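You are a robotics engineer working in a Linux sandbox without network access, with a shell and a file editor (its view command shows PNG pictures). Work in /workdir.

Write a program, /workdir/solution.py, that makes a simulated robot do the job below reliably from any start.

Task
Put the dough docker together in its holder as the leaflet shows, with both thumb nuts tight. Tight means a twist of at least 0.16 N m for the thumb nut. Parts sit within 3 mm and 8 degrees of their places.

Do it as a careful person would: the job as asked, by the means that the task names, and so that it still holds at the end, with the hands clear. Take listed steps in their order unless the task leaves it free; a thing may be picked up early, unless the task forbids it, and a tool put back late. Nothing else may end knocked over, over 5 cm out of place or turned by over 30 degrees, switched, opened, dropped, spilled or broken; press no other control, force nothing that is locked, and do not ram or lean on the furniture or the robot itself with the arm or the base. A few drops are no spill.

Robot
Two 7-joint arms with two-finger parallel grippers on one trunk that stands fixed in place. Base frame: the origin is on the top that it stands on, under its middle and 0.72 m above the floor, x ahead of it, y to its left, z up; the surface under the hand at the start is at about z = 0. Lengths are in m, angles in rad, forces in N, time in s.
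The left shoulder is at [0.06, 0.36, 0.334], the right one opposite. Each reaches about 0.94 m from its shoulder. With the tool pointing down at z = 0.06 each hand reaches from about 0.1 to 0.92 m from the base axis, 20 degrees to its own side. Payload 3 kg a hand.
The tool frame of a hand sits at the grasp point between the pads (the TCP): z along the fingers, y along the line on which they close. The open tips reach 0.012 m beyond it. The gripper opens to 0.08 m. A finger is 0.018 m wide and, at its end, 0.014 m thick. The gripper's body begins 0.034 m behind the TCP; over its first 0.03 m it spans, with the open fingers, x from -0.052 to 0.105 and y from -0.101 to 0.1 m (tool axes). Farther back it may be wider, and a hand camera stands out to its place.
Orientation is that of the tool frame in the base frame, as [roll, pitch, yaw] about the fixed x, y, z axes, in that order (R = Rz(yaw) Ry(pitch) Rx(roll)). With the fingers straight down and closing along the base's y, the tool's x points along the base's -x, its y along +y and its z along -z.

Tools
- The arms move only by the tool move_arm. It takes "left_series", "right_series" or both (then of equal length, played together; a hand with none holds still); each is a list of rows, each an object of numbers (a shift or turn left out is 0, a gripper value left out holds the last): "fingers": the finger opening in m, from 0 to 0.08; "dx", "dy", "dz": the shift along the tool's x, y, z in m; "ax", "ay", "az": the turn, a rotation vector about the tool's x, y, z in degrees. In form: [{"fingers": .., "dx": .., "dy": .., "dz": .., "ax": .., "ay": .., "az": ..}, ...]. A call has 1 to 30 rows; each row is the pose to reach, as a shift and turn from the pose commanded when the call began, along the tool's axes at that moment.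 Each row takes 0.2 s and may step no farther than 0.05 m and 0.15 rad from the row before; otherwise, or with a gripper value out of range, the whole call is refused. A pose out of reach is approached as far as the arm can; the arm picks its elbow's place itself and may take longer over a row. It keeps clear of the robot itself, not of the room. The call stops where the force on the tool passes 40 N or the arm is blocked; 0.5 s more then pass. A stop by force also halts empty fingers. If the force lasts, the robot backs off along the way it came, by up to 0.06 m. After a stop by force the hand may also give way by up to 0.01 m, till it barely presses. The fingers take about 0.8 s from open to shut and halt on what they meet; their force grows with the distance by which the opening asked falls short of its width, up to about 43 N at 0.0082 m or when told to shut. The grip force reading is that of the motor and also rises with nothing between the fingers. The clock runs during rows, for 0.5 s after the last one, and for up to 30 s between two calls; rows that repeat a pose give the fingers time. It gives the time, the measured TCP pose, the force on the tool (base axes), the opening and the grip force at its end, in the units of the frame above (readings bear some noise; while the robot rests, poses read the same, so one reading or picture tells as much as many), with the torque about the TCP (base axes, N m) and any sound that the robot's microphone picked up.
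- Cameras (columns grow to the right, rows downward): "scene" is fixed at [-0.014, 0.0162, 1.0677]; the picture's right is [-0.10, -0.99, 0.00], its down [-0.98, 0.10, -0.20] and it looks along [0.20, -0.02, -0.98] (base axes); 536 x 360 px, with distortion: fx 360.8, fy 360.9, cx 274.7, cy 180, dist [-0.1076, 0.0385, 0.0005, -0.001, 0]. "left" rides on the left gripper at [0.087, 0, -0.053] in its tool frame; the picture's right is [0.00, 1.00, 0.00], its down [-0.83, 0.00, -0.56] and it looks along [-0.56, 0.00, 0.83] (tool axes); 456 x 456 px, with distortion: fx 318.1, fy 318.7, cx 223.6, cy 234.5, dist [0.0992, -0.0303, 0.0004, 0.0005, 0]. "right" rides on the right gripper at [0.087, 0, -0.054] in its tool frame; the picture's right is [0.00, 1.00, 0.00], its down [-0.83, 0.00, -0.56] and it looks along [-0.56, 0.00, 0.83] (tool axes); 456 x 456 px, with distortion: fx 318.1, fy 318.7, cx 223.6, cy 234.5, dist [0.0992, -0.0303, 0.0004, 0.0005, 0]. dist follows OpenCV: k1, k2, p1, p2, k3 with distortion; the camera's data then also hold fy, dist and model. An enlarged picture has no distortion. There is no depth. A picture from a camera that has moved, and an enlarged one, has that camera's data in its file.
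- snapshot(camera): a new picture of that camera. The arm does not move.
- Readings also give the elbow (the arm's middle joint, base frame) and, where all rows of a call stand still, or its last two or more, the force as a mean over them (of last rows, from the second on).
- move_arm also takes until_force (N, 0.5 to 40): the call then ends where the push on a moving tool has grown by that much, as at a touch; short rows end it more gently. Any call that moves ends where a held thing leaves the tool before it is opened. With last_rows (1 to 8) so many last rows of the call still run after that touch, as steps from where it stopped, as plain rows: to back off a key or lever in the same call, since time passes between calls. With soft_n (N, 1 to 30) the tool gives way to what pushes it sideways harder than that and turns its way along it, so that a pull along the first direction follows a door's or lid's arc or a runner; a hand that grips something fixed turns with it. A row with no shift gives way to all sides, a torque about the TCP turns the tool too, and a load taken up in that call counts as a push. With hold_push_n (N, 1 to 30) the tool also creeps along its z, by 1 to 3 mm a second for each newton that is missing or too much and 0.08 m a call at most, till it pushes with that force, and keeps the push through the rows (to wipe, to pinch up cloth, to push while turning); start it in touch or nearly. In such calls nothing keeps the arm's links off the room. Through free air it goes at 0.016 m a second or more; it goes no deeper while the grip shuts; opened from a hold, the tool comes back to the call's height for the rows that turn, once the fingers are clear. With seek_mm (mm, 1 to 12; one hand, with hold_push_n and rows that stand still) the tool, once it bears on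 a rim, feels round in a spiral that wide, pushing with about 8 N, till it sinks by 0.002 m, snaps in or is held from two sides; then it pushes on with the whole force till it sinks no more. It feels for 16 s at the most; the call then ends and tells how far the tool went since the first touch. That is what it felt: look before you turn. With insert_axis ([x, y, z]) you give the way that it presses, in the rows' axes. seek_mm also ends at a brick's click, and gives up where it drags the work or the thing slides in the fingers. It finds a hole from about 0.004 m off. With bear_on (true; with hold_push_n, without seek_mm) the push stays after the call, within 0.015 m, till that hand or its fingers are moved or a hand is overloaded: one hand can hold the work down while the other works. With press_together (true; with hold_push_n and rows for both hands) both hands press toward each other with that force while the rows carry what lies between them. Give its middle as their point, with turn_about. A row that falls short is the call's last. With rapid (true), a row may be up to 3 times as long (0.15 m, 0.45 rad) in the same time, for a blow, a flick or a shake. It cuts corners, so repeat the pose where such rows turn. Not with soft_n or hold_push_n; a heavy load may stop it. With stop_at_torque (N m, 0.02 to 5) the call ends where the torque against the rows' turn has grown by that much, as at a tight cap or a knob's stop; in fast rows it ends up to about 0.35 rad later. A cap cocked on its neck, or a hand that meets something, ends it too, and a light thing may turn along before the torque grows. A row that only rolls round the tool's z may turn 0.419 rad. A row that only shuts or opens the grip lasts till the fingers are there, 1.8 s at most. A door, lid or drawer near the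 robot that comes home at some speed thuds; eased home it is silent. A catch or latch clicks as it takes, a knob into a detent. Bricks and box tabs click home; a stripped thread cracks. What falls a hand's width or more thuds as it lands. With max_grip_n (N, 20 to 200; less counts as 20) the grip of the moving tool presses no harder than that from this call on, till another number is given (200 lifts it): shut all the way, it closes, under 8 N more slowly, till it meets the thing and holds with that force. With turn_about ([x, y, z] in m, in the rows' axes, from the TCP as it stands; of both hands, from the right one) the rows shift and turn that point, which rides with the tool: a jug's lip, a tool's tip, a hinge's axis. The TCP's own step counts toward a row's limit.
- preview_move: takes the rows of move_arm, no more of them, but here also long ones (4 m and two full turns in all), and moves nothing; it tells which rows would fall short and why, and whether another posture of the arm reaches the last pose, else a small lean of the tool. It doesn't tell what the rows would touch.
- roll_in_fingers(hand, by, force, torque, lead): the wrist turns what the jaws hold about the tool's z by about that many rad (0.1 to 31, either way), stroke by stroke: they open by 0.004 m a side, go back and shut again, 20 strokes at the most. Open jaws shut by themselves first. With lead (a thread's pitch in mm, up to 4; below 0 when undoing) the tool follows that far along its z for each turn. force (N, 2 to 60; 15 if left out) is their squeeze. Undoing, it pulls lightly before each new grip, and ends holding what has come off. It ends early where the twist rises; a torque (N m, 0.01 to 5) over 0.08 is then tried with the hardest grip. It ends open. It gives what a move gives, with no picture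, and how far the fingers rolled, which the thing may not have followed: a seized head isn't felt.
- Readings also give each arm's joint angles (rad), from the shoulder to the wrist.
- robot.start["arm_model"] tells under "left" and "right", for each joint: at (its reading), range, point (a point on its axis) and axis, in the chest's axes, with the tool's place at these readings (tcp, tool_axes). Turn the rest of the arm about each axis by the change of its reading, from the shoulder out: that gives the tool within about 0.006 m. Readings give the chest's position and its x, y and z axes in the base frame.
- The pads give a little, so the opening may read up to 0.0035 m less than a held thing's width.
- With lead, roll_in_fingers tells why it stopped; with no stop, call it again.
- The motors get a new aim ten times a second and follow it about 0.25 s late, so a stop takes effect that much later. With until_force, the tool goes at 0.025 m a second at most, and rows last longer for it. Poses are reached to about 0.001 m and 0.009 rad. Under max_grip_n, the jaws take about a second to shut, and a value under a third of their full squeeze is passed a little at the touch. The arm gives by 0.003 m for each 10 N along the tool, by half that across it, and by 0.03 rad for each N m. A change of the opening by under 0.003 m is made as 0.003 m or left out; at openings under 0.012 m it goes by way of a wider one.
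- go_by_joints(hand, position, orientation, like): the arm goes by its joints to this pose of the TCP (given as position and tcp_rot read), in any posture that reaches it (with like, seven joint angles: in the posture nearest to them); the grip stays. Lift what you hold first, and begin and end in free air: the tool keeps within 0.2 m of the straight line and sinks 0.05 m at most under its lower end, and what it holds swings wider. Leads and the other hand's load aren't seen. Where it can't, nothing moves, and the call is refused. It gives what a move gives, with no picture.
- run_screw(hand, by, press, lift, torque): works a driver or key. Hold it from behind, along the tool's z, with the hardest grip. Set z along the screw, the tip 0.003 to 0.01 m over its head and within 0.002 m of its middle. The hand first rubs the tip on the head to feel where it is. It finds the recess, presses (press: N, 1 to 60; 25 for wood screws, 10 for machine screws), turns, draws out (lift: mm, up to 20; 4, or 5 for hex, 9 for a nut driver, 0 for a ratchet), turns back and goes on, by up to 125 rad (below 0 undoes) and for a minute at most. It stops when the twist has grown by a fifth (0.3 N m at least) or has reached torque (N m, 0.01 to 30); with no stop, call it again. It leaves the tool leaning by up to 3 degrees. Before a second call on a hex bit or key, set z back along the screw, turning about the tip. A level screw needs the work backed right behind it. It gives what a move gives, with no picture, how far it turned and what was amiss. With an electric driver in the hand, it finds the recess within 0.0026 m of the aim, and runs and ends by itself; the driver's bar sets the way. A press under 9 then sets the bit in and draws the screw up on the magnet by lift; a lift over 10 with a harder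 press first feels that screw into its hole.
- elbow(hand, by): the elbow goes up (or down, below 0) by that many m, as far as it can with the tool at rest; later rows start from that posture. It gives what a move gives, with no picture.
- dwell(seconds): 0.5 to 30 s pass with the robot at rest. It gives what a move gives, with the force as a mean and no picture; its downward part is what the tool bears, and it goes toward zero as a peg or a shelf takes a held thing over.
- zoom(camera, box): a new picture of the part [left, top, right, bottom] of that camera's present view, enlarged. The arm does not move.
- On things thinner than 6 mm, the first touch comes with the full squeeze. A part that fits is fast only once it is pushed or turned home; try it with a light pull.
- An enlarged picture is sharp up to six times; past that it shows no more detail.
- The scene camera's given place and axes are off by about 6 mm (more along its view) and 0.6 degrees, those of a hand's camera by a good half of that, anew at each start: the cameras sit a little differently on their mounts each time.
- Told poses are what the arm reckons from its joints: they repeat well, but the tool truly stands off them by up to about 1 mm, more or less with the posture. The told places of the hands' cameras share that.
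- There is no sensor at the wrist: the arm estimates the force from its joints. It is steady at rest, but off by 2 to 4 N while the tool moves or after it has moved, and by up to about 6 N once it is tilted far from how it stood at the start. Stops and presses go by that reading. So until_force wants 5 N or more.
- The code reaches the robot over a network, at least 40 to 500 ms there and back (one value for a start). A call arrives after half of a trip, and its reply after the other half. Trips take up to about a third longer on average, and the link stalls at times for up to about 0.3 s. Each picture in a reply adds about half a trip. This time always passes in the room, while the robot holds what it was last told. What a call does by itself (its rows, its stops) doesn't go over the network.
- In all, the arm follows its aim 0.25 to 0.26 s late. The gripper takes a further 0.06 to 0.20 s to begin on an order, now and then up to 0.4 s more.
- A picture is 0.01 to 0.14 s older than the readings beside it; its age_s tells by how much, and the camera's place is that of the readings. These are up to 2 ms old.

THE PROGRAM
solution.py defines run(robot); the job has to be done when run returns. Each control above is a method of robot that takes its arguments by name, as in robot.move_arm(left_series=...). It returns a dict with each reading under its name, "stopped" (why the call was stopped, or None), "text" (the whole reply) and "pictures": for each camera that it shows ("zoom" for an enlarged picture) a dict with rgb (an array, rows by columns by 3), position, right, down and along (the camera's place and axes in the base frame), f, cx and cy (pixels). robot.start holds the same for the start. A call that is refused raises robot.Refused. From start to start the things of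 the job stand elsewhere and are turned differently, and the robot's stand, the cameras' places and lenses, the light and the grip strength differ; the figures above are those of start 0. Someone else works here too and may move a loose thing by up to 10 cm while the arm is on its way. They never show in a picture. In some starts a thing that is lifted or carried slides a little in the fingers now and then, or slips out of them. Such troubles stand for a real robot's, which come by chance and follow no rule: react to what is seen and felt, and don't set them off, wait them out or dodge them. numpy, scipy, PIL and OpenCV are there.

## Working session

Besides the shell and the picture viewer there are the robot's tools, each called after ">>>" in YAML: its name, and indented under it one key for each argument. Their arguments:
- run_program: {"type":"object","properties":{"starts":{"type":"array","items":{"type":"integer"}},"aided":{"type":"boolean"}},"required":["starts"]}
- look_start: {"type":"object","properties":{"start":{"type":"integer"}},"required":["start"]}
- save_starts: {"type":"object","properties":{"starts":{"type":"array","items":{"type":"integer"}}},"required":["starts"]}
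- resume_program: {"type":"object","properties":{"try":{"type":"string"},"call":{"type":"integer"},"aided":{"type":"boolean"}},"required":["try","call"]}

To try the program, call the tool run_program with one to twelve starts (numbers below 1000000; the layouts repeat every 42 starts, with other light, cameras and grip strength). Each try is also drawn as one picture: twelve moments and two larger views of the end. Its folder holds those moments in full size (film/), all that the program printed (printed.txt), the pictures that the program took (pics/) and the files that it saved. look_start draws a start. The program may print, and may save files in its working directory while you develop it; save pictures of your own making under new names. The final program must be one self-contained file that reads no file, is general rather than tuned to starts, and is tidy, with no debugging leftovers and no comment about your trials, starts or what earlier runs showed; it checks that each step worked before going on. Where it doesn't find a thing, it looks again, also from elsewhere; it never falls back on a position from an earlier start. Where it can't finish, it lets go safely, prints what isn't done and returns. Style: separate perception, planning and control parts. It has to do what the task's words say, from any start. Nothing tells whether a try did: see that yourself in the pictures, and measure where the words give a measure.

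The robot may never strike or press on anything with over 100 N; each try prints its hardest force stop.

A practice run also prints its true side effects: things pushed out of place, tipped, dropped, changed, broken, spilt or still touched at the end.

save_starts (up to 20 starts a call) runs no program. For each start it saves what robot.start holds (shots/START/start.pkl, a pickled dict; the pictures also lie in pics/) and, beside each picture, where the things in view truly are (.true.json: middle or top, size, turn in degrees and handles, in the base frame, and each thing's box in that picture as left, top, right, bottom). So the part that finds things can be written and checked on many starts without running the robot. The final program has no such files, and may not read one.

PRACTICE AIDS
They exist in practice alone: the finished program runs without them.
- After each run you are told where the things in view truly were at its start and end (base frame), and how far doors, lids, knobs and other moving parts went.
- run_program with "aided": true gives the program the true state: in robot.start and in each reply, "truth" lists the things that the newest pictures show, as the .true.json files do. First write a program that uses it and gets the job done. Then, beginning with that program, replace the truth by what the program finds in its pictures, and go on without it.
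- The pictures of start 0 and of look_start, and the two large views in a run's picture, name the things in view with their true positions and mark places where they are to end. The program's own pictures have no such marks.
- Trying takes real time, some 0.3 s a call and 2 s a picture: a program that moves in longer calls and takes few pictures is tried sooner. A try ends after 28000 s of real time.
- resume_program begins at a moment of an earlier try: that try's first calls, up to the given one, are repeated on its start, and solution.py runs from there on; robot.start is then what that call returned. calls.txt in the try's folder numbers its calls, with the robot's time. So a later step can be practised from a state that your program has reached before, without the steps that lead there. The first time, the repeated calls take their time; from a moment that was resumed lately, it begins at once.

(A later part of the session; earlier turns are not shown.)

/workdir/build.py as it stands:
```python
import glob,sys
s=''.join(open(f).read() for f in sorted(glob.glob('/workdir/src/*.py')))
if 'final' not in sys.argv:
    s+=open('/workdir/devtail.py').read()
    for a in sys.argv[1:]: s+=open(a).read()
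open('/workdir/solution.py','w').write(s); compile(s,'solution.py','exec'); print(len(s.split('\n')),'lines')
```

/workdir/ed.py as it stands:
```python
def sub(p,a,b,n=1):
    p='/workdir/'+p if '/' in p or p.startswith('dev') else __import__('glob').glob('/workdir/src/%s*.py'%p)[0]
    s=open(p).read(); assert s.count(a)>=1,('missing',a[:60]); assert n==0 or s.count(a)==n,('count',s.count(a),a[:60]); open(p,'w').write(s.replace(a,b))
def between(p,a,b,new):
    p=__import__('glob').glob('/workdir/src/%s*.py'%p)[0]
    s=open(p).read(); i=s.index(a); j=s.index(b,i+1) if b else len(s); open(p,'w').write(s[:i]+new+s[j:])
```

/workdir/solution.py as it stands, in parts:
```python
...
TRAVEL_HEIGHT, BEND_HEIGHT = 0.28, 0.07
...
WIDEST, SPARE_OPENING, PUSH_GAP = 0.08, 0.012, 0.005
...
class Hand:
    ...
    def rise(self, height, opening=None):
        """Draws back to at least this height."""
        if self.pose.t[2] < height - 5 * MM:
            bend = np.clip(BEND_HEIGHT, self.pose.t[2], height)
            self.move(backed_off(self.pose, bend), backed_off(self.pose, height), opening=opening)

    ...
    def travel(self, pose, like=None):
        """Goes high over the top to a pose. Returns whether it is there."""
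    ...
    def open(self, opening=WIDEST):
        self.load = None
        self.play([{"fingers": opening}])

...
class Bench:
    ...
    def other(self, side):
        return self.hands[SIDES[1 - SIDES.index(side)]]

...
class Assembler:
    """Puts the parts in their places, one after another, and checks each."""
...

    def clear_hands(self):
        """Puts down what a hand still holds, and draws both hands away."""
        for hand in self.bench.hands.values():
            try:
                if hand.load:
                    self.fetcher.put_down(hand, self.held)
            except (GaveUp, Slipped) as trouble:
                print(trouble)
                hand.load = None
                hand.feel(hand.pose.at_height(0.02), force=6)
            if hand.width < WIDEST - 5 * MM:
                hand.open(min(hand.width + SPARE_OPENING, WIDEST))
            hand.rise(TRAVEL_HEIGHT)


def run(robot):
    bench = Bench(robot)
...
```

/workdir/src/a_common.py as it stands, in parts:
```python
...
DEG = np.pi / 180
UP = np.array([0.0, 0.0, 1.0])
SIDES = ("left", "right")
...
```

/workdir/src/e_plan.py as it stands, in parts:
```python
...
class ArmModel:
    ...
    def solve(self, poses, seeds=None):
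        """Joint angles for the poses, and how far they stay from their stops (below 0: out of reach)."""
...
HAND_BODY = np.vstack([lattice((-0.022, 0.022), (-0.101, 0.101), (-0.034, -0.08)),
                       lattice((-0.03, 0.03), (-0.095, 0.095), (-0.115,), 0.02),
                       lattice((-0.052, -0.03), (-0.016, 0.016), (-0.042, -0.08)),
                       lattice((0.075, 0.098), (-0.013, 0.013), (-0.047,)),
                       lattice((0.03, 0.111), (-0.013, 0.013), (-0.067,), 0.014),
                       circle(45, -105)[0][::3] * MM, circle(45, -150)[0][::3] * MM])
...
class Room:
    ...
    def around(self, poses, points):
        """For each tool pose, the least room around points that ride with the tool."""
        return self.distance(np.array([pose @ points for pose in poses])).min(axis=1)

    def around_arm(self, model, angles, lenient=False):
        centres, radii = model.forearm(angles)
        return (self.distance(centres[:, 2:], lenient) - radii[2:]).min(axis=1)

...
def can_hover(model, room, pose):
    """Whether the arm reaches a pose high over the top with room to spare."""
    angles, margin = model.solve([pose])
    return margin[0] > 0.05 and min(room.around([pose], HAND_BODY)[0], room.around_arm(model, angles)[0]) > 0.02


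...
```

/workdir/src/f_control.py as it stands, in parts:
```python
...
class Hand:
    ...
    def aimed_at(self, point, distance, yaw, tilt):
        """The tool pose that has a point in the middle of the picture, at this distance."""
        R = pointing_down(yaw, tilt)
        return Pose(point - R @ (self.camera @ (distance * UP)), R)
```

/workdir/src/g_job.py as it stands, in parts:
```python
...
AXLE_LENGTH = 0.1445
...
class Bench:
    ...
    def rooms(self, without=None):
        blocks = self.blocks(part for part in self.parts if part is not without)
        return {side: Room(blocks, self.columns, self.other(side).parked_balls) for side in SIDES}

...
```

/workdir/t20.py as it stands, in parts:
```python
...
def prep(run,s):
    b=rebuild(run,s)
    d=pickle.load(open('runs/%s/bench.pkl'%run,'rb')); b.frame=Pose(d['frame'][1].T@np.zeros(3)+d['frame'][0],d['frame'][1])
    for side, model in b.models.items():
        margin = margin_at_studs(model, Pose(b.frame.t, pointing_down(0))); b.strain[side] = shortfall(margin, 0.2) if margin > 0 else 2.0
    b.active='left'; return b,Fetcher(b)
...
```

```bash
cd /workdir; cat > t30.py <<'E'
from t20 import *
import glob
for d in sorted(glob.glob('runs/03[78]_start*')):
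    run=d.split('/')[1]; s=int(run.split('start')[1])%42
    b,F=prep(run,s); b.stack_depth=0.01; b.nuts_on=[0,1]; b.parts=[]; out=[]
    for side in SIDES:
        hand=b.hands[side]; inward=-1 if side=='left' else 1; room=b.rooms()[side]
        for yaw,dist in ((45,0.38),(60,0.38),(80,0.38),(45,0.45)):
            pose=hand.aimed_at(b.frame.t-AXLE_LENGTH/2*UP,dist,inward*yaw*DEG,0.0)
            a,m=hand.model.solve([pose])
            out.append('%s%.2f/%3.0f'%('+' if can_hover(hand.model,room,pose) else '-',m[0],1e3*min(room.around([pose],HAND_BODY)[0],room.around_arm(hand.model,a)[0])))
        out.append('|')
    print(run[-2:],np.round(b.frame.t[:2],2),' '.join(out),np.round(pose.t,2),flush=True)
E
python3 t30.py
```

```text
46 [ 0.28 -0.03] +0.29/ 50 +0.27/ 50 +0.30/ 50 +0.35/ 50 | +0.17/ 50 +0.17/ 50 +0.20/ 50 +0.26/ 50 | [ 0.16 -0.15  0.41]
47 [0.28 0.07] +0.11/ 50 +0.11/ 50 +0.14/ 50 +0.21/ 50 | +0.38/ 50 +0.36/ 50 +0.38/ 50 +0.42/ 50 | [ 0.16 -0.05  0.41]
48 [0.28 0.07] +0.11/ 50 +0.11/ 50 +0.15/ 50 +0.22/ 50 | +0.38/ 50 +0.36/ 50 +0.38/ 50 +0.43/ 50 | [ 0.16 -0.05  0.41]
49 [ 0.28 -0.03] +0.29/ 50 +0.27/ 50 +0.30/ 50 +0.35/ 50 | +0.17/ 50 +0.17/ 50 +0.20/ 50 +0.26/ 50 | [ 0.16 -0.15  0.41]
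50 [ 0.28 -0.03] +0.29/ 50 +0.27/ 50 +0.29/ 50 +0.35/ 50 | +0.17/ 50 +0.17/ 50 +0.20/ 50 +0.26/ 50 | [ 0.16 -0.15  0.41]
51 [0.23 0.02] +0.15/ 50 +0.13/ 50 +0.15/ 50 +0.25/ 50 | +0.23/ 32 +0.21/ 50 +0.21/ 50 +0.31/ 25 | [ 0.11 -0.1   0.41]
52 [ 0.28 -0.03] +0.29/ 50 +0.27/ 50 +0.30/ 50 +0.35/ 50 | +0.17/ 50 +0.17/ 50 +0.20/ 50 +0.26/ 50 | [ 0.16 -0.15  0.41]
53 [ 0.28 -0.03] +0.29/ 50 +0.28/ 50 +0.30/ 50 +0.35/ 50 | +0.17/ 50 +0.17/ 50 +0.20/ 50 +0.26/ 50 | [ 0.16 -0.15  0.41]
54 [0.28 0.07] +0.11/ 50 +0.11/ 50 +0.14/ 50 +0.21/ 50 | +0.38/ 50 +0.36/ 50 +0.38/ 50 +0.43/ 50 | [ 0.16 -0.05  0.41]
55 [0.28 0.07] +0.11/ 50 +0.11/ 50 +0.14/ 50 +0.21/ 50 | +0.38/ 50 +0.36/ 50 +0.38/ 50 +0.43/ 50 | [ 0.16 -0.05  0.41]
56 [ 0.28 -0.03] +0.29/ 50 +0.28/ 50 +0.30/ 50 +0.35/ 50 | +0.17/ 50 +0.16/ 50 +0.19/ 50 +0.26/ 50 | [ 0.16 -0.15  0.41]
57 [ 0.28 -0.13] -0.53/ 16 +0.50/ 41 +0.51/ 50 -0.56/  7 | -0.03/ 50 -0.04/ 50 +0.08/ 50 +0.16/ 50 | [ 0.16 -0.25  0.41]
58 [ 0.23 -0.08] -0.37/ 14 +0.34/ 36 +0.34/ 50 -0.42/  3 | +0.06/ 50 +0.05/ 50 +0.07/ 50 +0.18/ 50 | [ 0.11 -0.2   0.41]
59 [0.28 0.07] +0.11/ 50 +0.11/ 50 +0.14/ 50 +0.21/ 50 | +0.38/ 50 +0.36/ 50 +0.38/ 50 +0.43/ 50 | [ 0.16 -0.05  0.41]
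60 [0.28 0.07] +0.11/ 50 +0.11/ 50 +0.15/ 50 +0.22/ 50 | +0.38/ 50 +0.36/ 50 +0.38/ 50 +0.43/ 50 | [ 0.16 -0.05  0.41]
61 [0.28 0.07] +0.11/ 50 +0.11/ 50 +0.14/ 50 +0.21/ 50 | +0.37/ 50 +0.36/ 50 +0.37/ 50 +0.42/ 50 | [ 0.16 -0.05  0.41]
62 [ 0.23 -0.08] -0.37/ 13 +0.34/ 35 +0.34/ 50 -0.43/  3 | +0.06/ 50 +0.05/ 50 +0.07/ 50 +0.18/ 50 | [ 0.11 -0.2   0.41]
63 [0.23 0.02] +0.15/ 50 +0.13/ 50 +0.15/ 50 +0.25/ 50 | +0.23/ 32 +0.20/ 50 +0.21/ 50 +0.31/ 25 | [ 0.11 -0.1   0.41]
64 [ 0.28 -0.03] +0.28/ 50 +0.27/ 50 +0.29/ 50 +0.35/ 50 | +0.17/ 50 +0.16/ 50 +0.19/ 50 +0.25/ 50 | [ 0.16 -0.15  0.41]
65 [ 0.28 -0.03] +0.29/ 50 +0.27/ 50 +0.30/ 50 +0.35/ 50 | +0.17/ 50 +0.17/ 50 +0.20/ 50 +0.26/ 50 | [ 0.16 -0.15  0.41]
```

```bash
cd /workdir; cat > /tmp/e.py <<'E'
import sys; sys.path.insert(0,'/workdir')
from ed import *
sub('g','''    def clear_hands(self):
''','''    def step_aside(self, hand):
        """Draws a hand out to its own side of the docker, if there is room."""
        bench, inward = self.bench, -1 if hand.side == "left" else 1
        pose = hand.aimed_at(bench.frame.t - AXLE_LENGTH / 2 * UP, 0.38, inward * 90 * DEG, 0.0)
        if can_hover(hand.model, bench.rooms()[hand.side], pose):
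            hand.travel(pose)

    def clear_hands(self):
''')
sub('g','''                hand.open(min(hand.width + SPARE_OPENING, WIDEST))
            hand.rise(TRAVEL_HEIGHT)
''','''                hand.open(min(hand.width + SPARE_OPENING, WIDEST))
            hand.rise(TRAVEL_HEIGHT)
        if not self.bench.to_do:
            self.step_aside(self.bench.hands[self.bench.active])
''')
E
python3 /tmp/e.py; awk 'length>120' src/*.py
cat > t30.py <<'E'
from t20 import *
import glob
for d in sorted(glob.glob('runs/03[78]_start*'))[::1]:
    run=d.split('/')[1]; s=int(run.split('start')[1])%42
    b,F=prep(run,s); b.stack_depth=0.01; b.nuts_on=[0,1]; b.parts=[]; out=[]; b.to_do=[]
    A=Assembler(b)
    for side in SIDES:
        hand=b.hands[side]; got=[]
        hand.travel=lambda pose,like=None: got.append(pose); hand.rise=lambda *a: None
        b.other(side).rise=lambda *a: None
        b.active=side; A.clear_hands()
        out.append(got and (np.round(got[0].t,2).tolist(), round(float(hand.model.solve(got)[1][0]),2)))
    print(run[-2:],out,flush=True)
E
python3 t30.py; python3 build.py final; diff solution.py runs/039_start66/solution.py
```

```text
46 [([0.28, 0.1, 0.35], 0.33), ([0.28, -0.16, 0.35], 0.23)]
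47 [([0.28, 0.2, 0.35], 0.17), ([0.28, -0.06, 0.35], 0.4)]
48 [([0.28, 0.2, 0.35], 0.18), ([0.28, -0.06, 0.35], 0.4)]
49 [([0.28, 0.1, 0.35], 0.33), ([0.28, -0.16, 0.35], 0.23)]
50 [([0.28, 0.1, 0.35], 0.32), ([0.28, -0.16, 0.35], 0.23)]
51 [([0.23, 0.15, 0.35], 0.17), ([0.23, -0.11, 0.35], 0.24)]
52 [([0.28, 0.1, 0.35], 0.33), ([0.28, -0.16, 0.35], 0.23)]
53 [([0.28, 0.1, 0.35], 0.33), ([0.28, -0.16, 0.35], 0.23)]
54 [([0.28, 0.2, 0.35], 0.17), ([0.28, -0.06, 0.35], 0.4)]
55 [([0.28, 0.2, 0.35], 0.17), ([0.28, -0.06, 0.35], 0.4)]
56 [([0.28, 0.1, 0.35], 0.33), ([0.28, -0.16, 0.35], 0.23)]
57 [([0.28, -0.0, 0.35], 0.54), ([0.28, -0.26, 0.35], 0.11)]
58 [([0.23, 0.05, 0.35], 0.36), ([0.23, -0.21, 0.35], 0.09)]
59 [([0.28, 0.2, 0.35], 0.18), ([0.28, -0.06, 0.35], 0.4)]
60 [([0.28, 0.2, 0.35], 0.18), ([0.28, -0.06, 0.35], 0.41)]
61 [([0.28, 0.2, 0.35], 0.17), ([0.28, -0.06, 0.35], 0.4)]
62 [([0.23, 0.05, 0.35], 0.36), ([0.23, -0.21, 0.35], 0.09)]
63 [([0.23, 0.15, 0.35], 0.17), ([0.23, -0.11, 0.35], 0.24)]
64 [([0.28, 0.1, 0.35], 0.32), ([0.28, -0.16, 0.35], 0.22)]
65 [([0.28, 0.1, 0.35], 0.32), ([0.28, -0.16, 0.35], 0.23)]
2276 lines
2240,2246d2239
<     def step_aside(self, hand):
<         """Draws a hand out to its own side of the docker, if there is room."""
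<         bench, inward = self.bench, -1 if hand.side == "left" else 1
<         pose = hand.aimed_at(bench.frame.t - AXLE_LENGTH / 2 * UP, 0.38, inward * 90 * DEG, 0.0)
<         if can_hover(hand.model, bench.rooms()[hand.side], pose):
<             hand.travel(pose)
< 
2260,2261d2252
<         if not self.bench.to_do:
<             self.step_aside(self.bench.hands[self.bench.active])
```

>>> run_program:
  starts: [76,77,78,79,80,81,82,83,84,85]
  aided: false

```text
start 76: the program ran to its end; ended at 1318 s after 893 calls; force stops 0; side effects: none; picture: runs/040_start76/film.png
truly, at the start (base frame, m): brass collar middle [0.274, -0.223, 0.005], turned -66.0 degrees; pin wheel middle [0.444, 0.073, 0.005], turned -4.0 degrees; red spacer middle [0.152, -0.287, 0.005], turned -3.0 degrees; pin wheel middle [0.28, 0.22, 0.005], turned 7.0 degrees; red spacer middle [0.302, -0.29, 0.005], turned 26.0 degrees; pin wheel middle [0.352, 0.095, 0.005], turned 133.0 degrees; red spacer middle [0.363, -0.106, 0.005], turned 26.0 degrees; pin wheel middle [0.237, 0.061, 0.005], turned 107.0 degrees; red spacer middle [0.262, 0.127, 0.005], turned -3.0 degrees; pin wheel middle [0.292, -0.14, 0.005], turned 24.0 degrees; red spacer middle [0.372, -0.228, 0.005], turned -62.0 degrees; brass collar middle [0.147, 0.128, 0.005], turned 108.0 degrees; side plate middle [0.417, -0.332, 0.005], turned 165.0 degrees; thumb nut middle [0.451, -0.207, 0.008], turned -87.0 degrees; thumb nut middle [0.216, -0.173, 0.008], turned -108.0 degrees; docker leaflet middle [0.626, -0.275, 0.12], turned -90.0 degrees
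truly, at the end (base frame, m): brass collar middle [0.281, -0.029, 0.135], turned -158.0 degrees; pin wheel middle [0.28, -0.029, 0.089], turned 75.0 degrees; red spacer middle [0.281, -0.029, 0.117], turned -92.0 degrees; pin wheel middle [0.281, -0.029, 0.108], turned -90.0 degrees; red spacer middle [0.281, -0.029, 0.098], turned 21.0 degrees; pin wheel middle [0.281, -0.029, 0.07], turned -151.0 degrees; red spacer middle [0.281, -0.029, 0.042], turned -57.0 degrees; pin wheel middle [0.281, -0.029, 0.032], turned -1.0 degrees; red spacer middle [0.281, -0.03, 0.061], turned -3.0 degrees; pin wheel middle [0.281, -0.029, 0.051], turned 75.0 degrees; red spacer middle [0.28, -0.03, 0.079], turned -56.0 degrees; pin wheel middle [0.281, -0.029, 0.126], turned 105.0 degrees; brass collar middle [0.281, -0.03, 0.024], turned 112.0 degrees; side plate middle [0.306, -0.029, 0.148], turned -91.0 degrees; thumb nut middle [0.281, -0.029, 0.161], turned -162.0 degrees; thumb nut middle [0.333, -0.03, 0.161], turned -130.0 degrees
the collar slipped out of the left hand
the collar slipped out of the left hand
A nut is tight with 0.25 N m.
the nut slipped out of the right hand
the nut slipped out of the right hand
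A nut is tight with 0.28 N m.

start 77: the program ran to its end; ended at 1058 s after 675 calls; force stops 0; side effects: none; picture: runs/040_start77/film.png
truly, at the start (base frame, m): brass collar middle [0.144, -0.096, 0.005], turned -179.0 degrees; pin wheel middle [0.358, 0.111, 0.005], turned -176.0 degrees; red spacer middle [0.065, -0.18, 0.005], turned 149.0 degrees; pin wheel middle [0.239, 0.188, 0.005], turned -5.0 degrees; red spacer middle [0.195, -0.11, 0.005], turned 42.0 degrees; pin wheel middle [0.117, -0.021, 0.005], turned 146.0 degrees; red spacer middle [0.43, -0.247, 0.005], turned -29.0 degrees; pin wheel middle [0.488, 0.202, 0.005], turned 54.0 degrees; red spacer middle [0.329, -0.213, 0.005], turned 41.0 degrees; pin wheel middle [0.21, 0.065, 0.005], turned 80.0 degrees; red spacer middle [0.225, -0.167, 0.005], turned -94.0 degrees; pin wheel middle [0.346, 0.223, 0.005], turned 77.0 degrees; brass collar middle [0.397, -0.118, 0.005], turned -44.0 degrees; side plate middle [0.465, 0.067, 0.005], turned 44.0 degrees; thumb nut middle [0.289, -0.266, 0.008], turned 94.0 degrees; thumb nut middle [0.31, -0.164, 0.008], turned -71.0 degrees
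truly, at the end (base frame, m): brass collar middle [0.28, -0.029, 0.135], turned -180.0 degrees; pin wheel middle [0.279, -0.03, 0.051], turned -136.0 degrees; pin wheel middle [0.279, -0.03, 0.089], turned -45.0 degrees; pin wheel middle [0.279, -0.029, 0.07], turned 0.0 degrees; pin wheel middle [0.28, -0.029, 0.126], turned 74.0 degrees; pin wheel middle [0.28, -0.03, 0.032], turned -30.0 degrees; pin wheel middle [0.279, -0.029, 0.108], turned -31.0 degrees; side plate middle [0.305, -0.029, 0.148], turned 89.0 degrees; thumb nut middle [0.279, -0.029, 0.161], turned 65.0 degrees; thumb nut middle [0.331, -0.03, 0.161], turned -50.0 degrees; docker frame middle [0.373, -0.03, 0.086], turned -90.0 degrees; oil cruet middle [0.425, 0.32, 0.063], turned -85.0 degrees; parmesan jar middle [0.255, 0.405, 0.043], turned -84.0 degrees
A nut is tight with 0.27 N m.
A nut is tight with 0.24 N m.

start 78: the program ran to its end; ended at 1242 s after 821 calls; force stops 0; side effects: none; picture: runs/040_start78/film.png
truly, at the start (base frame, m): brass collar middle [0.456, -0.208, 0.005], turned -166.0 degrees; pin wheel middle [0.175, -0.039, 0.005], turned 61.0 degrees; red spacer middle [0.182, -0.243, 0.005], turned 149.0 degrees; pin wheel middle [0.17, 0.064, 0.005], turned -32.0 degrees; red spacer middle [0.325, -0.12, 0.005], turned 80.0 degrees; pin wheel middle [0.278, 0.068, 0.005], turned 107.0 degrees; red spacer middle [0.344, -0.17, 0.005], turned -64.0 degrees; pin wheel middle [0.253, 0.194, 0.005], turned 132.0 degrees; red spacer middle [0.199, -0.19, 0.005], turned -134.0 degrees; pin wheel middle [0.374, 0.164, 0.005], turned -39.0 degrees; red spacer middle [0.384, -0.329, 0.005], turned -138.0 degrees; pin wheel middle [0.597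, 0.115, 0.005], turned 128.0 degrees; brass collar middle [0.524, 0.001, 0.005], turned 179.0 degrees; side plate middle [0.253, -0.184, 0.005], turned 1.0 degrees; thumb nut middle [0.293, -0.278, 0.008], turned 32.0 degrees; docker leaflet middle [0.616, -0.286, 0.12], turned -89.0 degrees
truly, at the end (base frame, m): brass collar middle [0.279, -0.029, 0.135], turned -159.0 degrees; pin wheel middle [0.28, -0.03, 0.051], turned -50.0 degrees; red spacer middle [0.279, -0.029, 0.098], turned -92.0 degrees; pin wheel middle [0.279, -0.029, 0.07], turned -30.0 degrees; pin wheel middle [0.279, -0.029, 0.032], turned -61.0 degrees; pin wheel middle [0.279, -0.029, 0.108], turned 59.0 degrees; pin wheel middle [0.279, -0.029, 0.089], turned -46.0 degrees; red spacer middle [0.279, -0.029, 0.117], turned -139.0 degrees; pin wheel middle [0.279, -0.029, 0.126], turned 135.0 degrees; brass collar middle [0.279, -0.029, 0.024], turned -172.0 degrees; side plate middle [0.305, -0.029, 0.148], turned -91.0 degrees; thumb nut middle [0.279, -0.029, 0.161], turned 9.0 degrees; thumb nut middle [0.331, -0.03, 0.161], turned 93.0 degrees; docker frame middle [0.373, -0.03, 0.086], turned -90.0 degrees; oil cruet middle [0.425, 0.32, 0.063], turned -85.0 degrees; parmesan jar middle [0.255, 0.405, 0.043], turned -84.0 degrees
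A nut is tight with 0.19 N m.
A nut is tight with 0.18 N m.

start 79: the program ran to its end; ended at 1149 s after 727 calls; force stops 0; side effects: none; picture: runs/040_start79/film.png
truly, at the start (base frame, m): brass collar middle [0.268, -0.348, 0.005], turned 119.0 degrees; pin wheel middle [0.171, -0.122, 0.005], turned 56.0 degrees; red spacer middle [0.364, -0.084, 0.005], turned -139.0 degrees; pin wheel middle [0.487, 0.102, 0.005], turned 54.0 degrees; red spacer middle [0.274, -0.159, 0.005], turned 77.0 degrees; pin wheel middle [0.379, 0.098, 0.005], turned 91.0 degrees; red spacer middle [0.425, -0.21, 0.005], turned -102.0 degrees; pin wheel middle [0.154, 0.023, 0.005], turned 162.0 degrees; red spacer middle [0.17, -0.233, 0.005], turned -154.0 degrees; red spacer middle [0.227, -0.204, 0.005], turned 163.0 degrees; pin wheel middle [0.621, 0.098, 0.005], turned -103.0 degrees; brass collar middle [0.473, -0.132, 0.005], turned -106.0 degrees; side plate middle [0.403, -0.291, 0.005], turned 41.0 degrees; thumb nut middle [0.416, -0.129, 0.008], turned 110.0 degrees; thumb nut middle [0.342, -0.135, 0.008], turned 58.0 degrees; docker leaflet middle [0.615, -0.267, 0.12], turned -92.0 degrees
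truly, at the end (base frame, m): brass collar middle [0.28, -0.029, 0.135], turned 113.0 degrees; pin wheel middle [0.281, -0.029, 0.051], turned 45.0 degrees; pin wheel middle [0.281, -0.029, 0.089], turned 15.0 degrees; pin wheel middle [0.281, -0.03, 0.07], turned 150.0 degrees; pin wheel middle [0.281, -0.029, 0.032], turned 120.0 degrees; pin wheel middle [0.28, -0.029, 0.108], turned 180.0 degrees; pin wheel middle [0.28, -0.029, 0.126], turned 135.0 degrees; side plate middle [0.307, -0.029, 0.148], turned 90.0 degrees; thumb nut middle [0.281, -0.029, 0.161], turned -6.0 degrees; thumb nut middle [0.333, -0.03, 0.161], turned -43.0 degrees; docker frame middle [0.374, -0.03, 0.086], turned -90.0 degrees; docker leaflet middle [0.615, -0.267, 0.12], turned -92.0 degrees
A nut is tight with 0.17 N m.
A nut is tight with 0.25 N m.

start 80: the program ran to its end; ended at 1308 s after 804 calls; force stops 0; side effects: none; picture: runs/040_start80/film.png
truly, at the start (base frame, m): brass collar middle [0.326, -0.157, 0.005], turned 41.0 degrees; pin wheel middle [0.495, 0.052, 0.005], turned 148.0 degrees; red spacer middle [0.189, -0.005, 0.005], turned 2.0 degrees; pin wheel middle [0.191, 0.213, 0.005], turned 116.0 degrees; red spacer middle [0.19, -0.097, 0.005], turned 84.0 degrees; pin wheel middle [0.473, -0.11, 0.005], turned -101.0 degrees; red spacer middle [0.352, -0.289, 0.005], turned 6.0 degrees; pin wheel middle [0.396, 0.108, 0.005], turned 2.0 degrees; red spacer middle [0.385, -0.215, 0.005], turned 21.0 degrees; pin wheel middle [0.609, 0.109, 0.005], turned -130.0 degrees; red spacer middle [0.296, -0.385, 0.005], turned -50.0 degrees; pin wheel middle [0.191, 0.112, 0.005], turned -124.0 degrees; brass collar middle [0.142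, -0.041, 0.005], turned -54.0 degrees; side plate middle [0.423, -0.309, 0.005], turned 178.0 degrees; thumb nut middle [0.311, -0.092, 0.008], turned -49.0 degrees; thumb nut middle [0.223, -0.228, 0.008], turned -42.0 degrees
truly, at the end (base frame, m): pin wheel middle [0.28, -0.03, 0.089], turned -165.0 degrees; pin wheel middle [0.28, -0.03, 0.108], turned 30.0 degrees; pin wheel middle [0.28, -0.029, 0.07], turned -72.0 degrees; pin wheel middle [0.279, -0.029, 0.051], turned -44.0 degrees; pin wheel middle [0.28, -0.03, 0.126], turned -135.0 degrees; brass collar middle [0.28, -0.03, 0.135], turned -85.0 degrees; side plate middle [0.306, -0.029, 0.148], turned -90.0 degrees; thumb nut middle [0.28, -0.029, 0.161], turned 56.0 degrees; thumb nut middle [0.332, -0.03, 0.161], turned -68.0 degrees; docker frame middle [0.373, -0.03, 0.086], turned -90.0 degrees; chilli jar middle [0.255, 0.32, 0.043], turned -92.0 degrees; parmesan jar middle [0.255, 0.405, 0.043], turned -84.0 degrees
the wheel slipped out of the right hand
the wheel slipped out of the left hand
A nut is tight with 0.23 N m.
A nut is tight with 0.25 N m.

start 81: the program ran to its end; ended at 1282 s after 783 calls; force stops 0; side effects: none; picture: runs/040_start81/film.png
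truly, at the start (base frame, m): brass collar middle [0.254, -0.121, 0.005], turned 61.0 degrees; pin wheel middle [0.145, 0.13, 0.005], turned -15.0 degrees; red spacer middle [0.41, -0.223, 0.005], turned -80.0 degrees; pin wheel middle [0.244, 0.144, 0.005], turned -32.0 degrees; red spacer middle [0.32, -0.146, 0.005], turned -87.0 degrees; pin wheel middle [0.158, 0.005, 0.005], turned 149.0 degrees; red spacer middle [0.158, -0.195, 0.005], turned -129.0 degrees; pin wheel middle [0.504, 0.089, 0.005], turned -65.0 degrees; red spacer middle [0.293, -0.291, 0.005], turned -166.0 degrees; pin wheel middle [0.406, 0.099, 0.005], turned -171.0 degrees; red spacer middle [0.58, -0.007, 0.005], turned -94.0 degrees; pin wheel middle [0.332, 0.204, 0.005], turned 2.0 degrees; brass collar middle [0.195, -0.109, 0.005], turned 30.0 degrees; side plate middle [0.36, -0.31, 0.005], turned 142.0 degrees; thumb nut middle [0.429, -0.308, 0.008], turned 131.0 degrees; thumb nut middle [0.44, -0.151, 0.008], turned -94.0 degrees
truly, at the end (base frame, m): pin wheel middle [0.279, -0.03, 0.051], turned -14.0 degrees; pin wheel middle [0.28, -0.029, 0.07], turned -60.0 degrees; pin wheel middle [0.28, -0.03, 0.032], turned 120.0 degrees; pin wheel middle [0.279, -0.03, 0.108], turned 0.0 degrees; pin wheel middle [0.28, -0.03, 0.089], turned -166.0 degrees; red spacer middle [0.279, -0.03, 0.117], turned -165.0 degrees; pin wheel middle [0.279, -0.03, 0.126], turned -14.0 degrees; brass collar middle [0.279, -0.03, 0.135], turned 31.0 degrees; side plate middle [0.305, -0.03, 0.148], turned -90.0 degrees; thumb nut middle [0.279, -0.03, 0.161], turned 111.0 degrees; thumb nut middle [0.331, -0.03, 0.161], turned -136.0 degrees; docker frame middle [0.373, -0.03, 0.086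], turned -90.0 degrees; docker leaflet middle [0.583, -0.315, 0.12], turned -90.0 degrees
the wheel slipped out of the right hand
the wheel slipped out of the right hand
the wheel slipped out of the right hand
A nut is tight with 0.35 N m.
A nut is tight with 0.26 N m.

start 82: the program ran to its end; ended at 1034 s after 724 calls; force stops 0; side effects: none; picture: runs/040_start82/film.png
truly, at the start (base frame, m): brass collar middle [0.441, 0.013, 0.005], turned 130.0 degrees; pin wheel middle [0.242, 0.177, 0.005], turned -1.0 degrees; red spacer middle [0.457, 0.15, 0.005], turned -133.0 degrees; pin wheel middle [0.142, 0.235, 0.005], turned 134.0 degrees; red spacer middle [0.169, 0.095, 0.005], turned -94.0 degrees; pin wheel middle [0.339, 0.202, 0.005], turned 101.0 degrees; red spacer middle [0.345, -0.234, 0.005], turned -32.0 degrees; pin wheel middle [0.289, 0.292, 0.005], turned -31.0 degrees; red spacer middle [0.308, -0.055, 0.005], turned -100.0 degrees; pin wheel middle [0.558, 0.179, 0.005], turned 150.0 degrees; red spacer middle [0.353, -0.175, 0.005], turned -135.0 degrees; pin wheel middle [0.592, 0.292, 0.005], turned 132.0 degrees; brass collar middle [0.466, -0.044, 0.005], turned 99.0 degrees; side plate middle [0.409, -0.101, 0.005], turned -7.0 degrees; thumb nut middle [0.266, -0.2, 0.008], turned -163.0 degrees; thumb nut middle [0.178, -0.13, 0.008], turned 54.0 degrees
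truly, at the end (base frame, m): brass collar middle [0.279, 0.071, 0.135], turned 156.0 degrees; pin wheel middle [0.279, 0.07, 0.032], turned -59.0 degrees; red spacer middle [0.28, 0.071, 0.079], turned 135.0 degrees; pin wheel middle [0.279, 0.07, 0.07], turned 149.0 degrees; pin wheel middle [0.279, 0.071, 0.051], turned 137.0 degrees; pin wheel middle [0.279, 0.071, 0.089], turned 164.0 degrees; pin wheel middle [0.28, 0.071, 0.108], turned -150.0 degrees; pin wheel middle [0.28, 0.071, 0.126], turned 134.0 degrees; side plate middle [0.305, 0.071, 0.148], turned -90.0 degrees; thumb nut middle [0.279, 0.071, 0.161], turned 165.0 degrees; thumb nut middle [0.331, 0.07, 0.161], turned 27.0 degrees; docker frame middle [0.373, 0.07, 0.086], turned -90.0 degrees; chilli jar middle [0.255, 0.42, 0.043], turned -92.0 degrees; garlic jar middle [0.34, 0.42, 0.043], turned -88.0 degrees; oil cruet middle [0.425, 0.42, 0.063], turned -85.0 degrees; parmesan jar middle [0.255, 0.505, 0.043], turned -84.0 degrees
the wheel slipped out of the right hand
the wheel slipped out of the right hand
the wheel slipped out of the right hand
A nut is tight with 0.23 N m.
A nut is tight with 0.28 N m.

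start 83: the program ran to its end; ended at 1019 s after 712 calls; force stops 0; side effects: none; picture: runs/040_start83/film.png
truly, at the start (base frame, m): pin wheel middle [0.367, 0.245, 0.005], turned -137.0 degrees; pin wheel middle [0.367, 0.148, 0.005], turned -95.0 degrees; pin wheel middle [0.13, 0.151, 0.005], turned -9.0 degrees; red spacer middle [0.537, 0.114, 0.005], turned -29.0 degrees; pin wheel middle [0.54, 0.187, 0.005], turned -177.0 degrees; pin wheel middle [0.538, 0.374, 0.005], turned -106.0 degrees; side plate middle [0.345, -0.063, 0.005], turned -158.0 degrees; thumb nut middle [0.329, -0.204, 0.008], turned -5.0 degrees; docker leaflet middle [0.613, -0.172, 0.12], turned -92.0 degrees; oil cruet middle [0.425, 0.42, 0.063], turned -85.0 degrees; docker frame middle [0.374, 0.07, 0.086], turned -90.0 degrees; left window handle middle [0.779, -0.408, 0.607], turned to 0.0 degrees (shut 0.0, open 90.0); vinegar cruet middle [0.425, 0.505, 0.063], turned -94.0 degrees
truly, at the end (base frame, m): pin wheel middle [0.279, 0.071, 0.07], turned -150.0 degrees; pin wheel middle [0.279, 0.071, 0.032], turned -1.0 degrees; pin wheel middle [0.279, 0.07, 0.051], turned -76.0 degrees; red spacer middle [0.279, 0.07, 0.098], turned -104.0 degrees; pin wheel middle [0.279, 0.07, 0.108], turned 179.0 degrees; pin wheel middle [0.279, 0.071, 0.126], turned -136.0 degrees; brass collar middle [0.279, 0.071, 0.135], turned 111.0 degrees; side plate middle [0.305, 0.071, 0.148], turned -90.0 degrees; thumb nut middle [0.331, 0.07, 0.161], turned 30.0 degrees; thumb nut middle [0.279, 0.071, 0.161], turned -34.0 degrees; docker frame middle [0.373, 0.07, 0.086], turned -91.0 degrees; oil cruet middle [0.425, 0.42, 0.063], turned -85.0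 degrees
truly, parts that move: left window handle turns from 0 (shut) to 90 (open) degrees: 0 at the start, 0 to 0 on the way, 0 at the end
A nut is tight with 0.26 N m.
A nut is tight with 0.23 N m.

start 84: the program ran to its end; ended at 1247 s after 776 calls; force stops 0; side effects: none; picture: runs/040_start84/film.png
truly, at the start (base frame, m): brass collar middle [0.154, 0.058, 0.005], turned 38.0 degrees; pin wheel middle [0.239, 0.174, 0.005], turned 106.0 degrees; red spacer middle [0.131, 0.14, 0.005], turned -85.0 degrees; pin wheel middle [0.136, 0.244, 0.005], turned 179.0 degrees; pin wheel middle [0.326, 0.142, 0.005], turned -2.0 degrees; pin wheel middle [0.407, -0.135, 0.005], turned 64.0 degrees; pin wheel middle [0.463, 0.121, 0.005], turned -86.0 degrees; red spacer middle [0.227, -0.338, 0.005], turned -142.0 degrees; pin wheel middle [0.243, 0.29, 0.005], turned 68.0 degrees; brass collar middle [0.134, -0.079, 0.005], turned 123.0 degrees; side plate middle [0.315, -0.106, 0.005], turned 147.0 degrees; thumb nut middle [0.193, -0.187, 0.008], turned -100.0 degrees; thumb nut middle [0.251, -0.089, 0.008], turned -168.0 degrees; docker leaflet middle [0.576, -0.175, 0.12], turned -90.0 degrees; oil cruet middle [0.375, 0.37, 0.063], turned -85.0 degrees
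truly, at the end (base frame, m): pin wheel middle [0.229, 0.02, 0.07], turned 60.0 degrees; pin wheel middle [0.23, 0.021, 0.108], turned 30.0 degrees; pin wheel middle [0.229, 0.021, 0.126], turned -45.0 degrees; brass collar middle [0.229, 0.021, 0.135], turned 112.0 degrees; side plate middle [0.256, 0.02, 0.148], turned -90.0 degrees; thumb nut middle [0.229, 0.021, 0.161], turned -123.0 degrees; thumb nut middle [0.281, 0.02, 0.161], turned -59.0 degrees; docker frame middle [0.323, 0.02, 0.086], turned -90.0 degrees; chilli jar middle [0.205, 0.37, 0.043], turned -92.0 degrees; garlic jar middle [0.29, 0.37, 0.043], turned -88.0 degrees; parmesan jar middle [0.205, 0.455, 0.043], turned -84.0 degrees; oregano jar middle [0.29, 0.455, 0.043], turned -96.0 degrees
A nut is tight with 0.22 N m.
A nut is tight with 0.23 N m.

start 85: the program ran to its end; ended at 1143 s after 738 calls; force stops 0; side effects: none; picture: runs/040_start85/film.png
truly, at the start (base frame, m): brass collar middle [0.221, 0.101, 0.005], turned -18.0 degrees; pin wheel middle [0.142, 0.252, 0.005], turned -167.0 degrees; red spacer middle [0.288, -0.125, 0.005], turned -36.0 degrees; pin wheel middle [0.245, 0.188, 0.005], turned 15.0 degrees; red spacer middle [0.317, 0.009, 0.005], turned -66.0 degrees; pin wheel middle [0.356, 0.184, 0.005], turned 145.0 degrees; red spacer middle [0.445, -0.017, 0.005], turned 16.0 degrees; pin wheel middle [0.248, 0.33, 0.005], turned -160.0 degrees; red spacer middle [0.364, -0.25, 0.005], turned -120.0 degrees; pin wheel middle [0.514, 0.175, 0.005], turned 127.0 degrees; red spacer middle [0.287, -0.061, 0.005], turned 34.0 degrees; pin wheel middle [0.58, 0.285, 0.005], turned -147.0 degrees; brass collar middle [0.191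, -0.022, 0.005], turned 74.0 degrees; side plate middle [0.445, -0.093, 0.005], turned -19.0 degrees; thumb nut middle [0.229, -0.126, 0.008], turned 31.0 degrees; thumb nut middle [0.159, -0.142, 0.008], turned -67.0 degrees
truly, at the end (base frame, m): pin wheel middle [0.279, 0.07, 0.07], turned 90.0 degrees; pin wheel middle [0.279, 0.071, 0.032], turned -60.0 degrees; pin wheel middle [0.279, 0.07, 0.051], turned -135.0 degrees; pin wheel middle [0.28, 0.07, 0.108], turned 121.0 degrees; pin wheel middle [0.28, 0.071, 0.089], turned -106.0 degrees; pin wheel middle [0.28, 0.071, 0.126], turned -135.0 degrees; brass collar middle [0.28, 0.071, 0.135], turned -3.0 degrees; side plate middle [0.305, 0.07, 0.148], turned -91.0 degrees; thumb nut middle [0.331, 0.07, 0.161], turned 4.0 degrees; thumb nut middle [0.279, 0.071, 0.161], turned -95.0 degrees; docker frame middle [0.373, 0.07, 0.086], turned -90.0 degrees; chilli jar middle [0.255, 0.42, 0.043], turned -92.0 degrees; garlic jar middle [0.34, 0.42, 0.043], turned -88.0 degrees; oil cruet middle [0.425, 0.42, 0.063], turned -85.0 degrees; parmesan jar middle [0.255, 0.505, 0.043], turned -84.0 degrees; oregano jar middle [0.34, 0.505, 0.043], turned -96.0 degrees
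A nut is tight with 0.22 N m.
A nut is tight with 0.24 N m.
```

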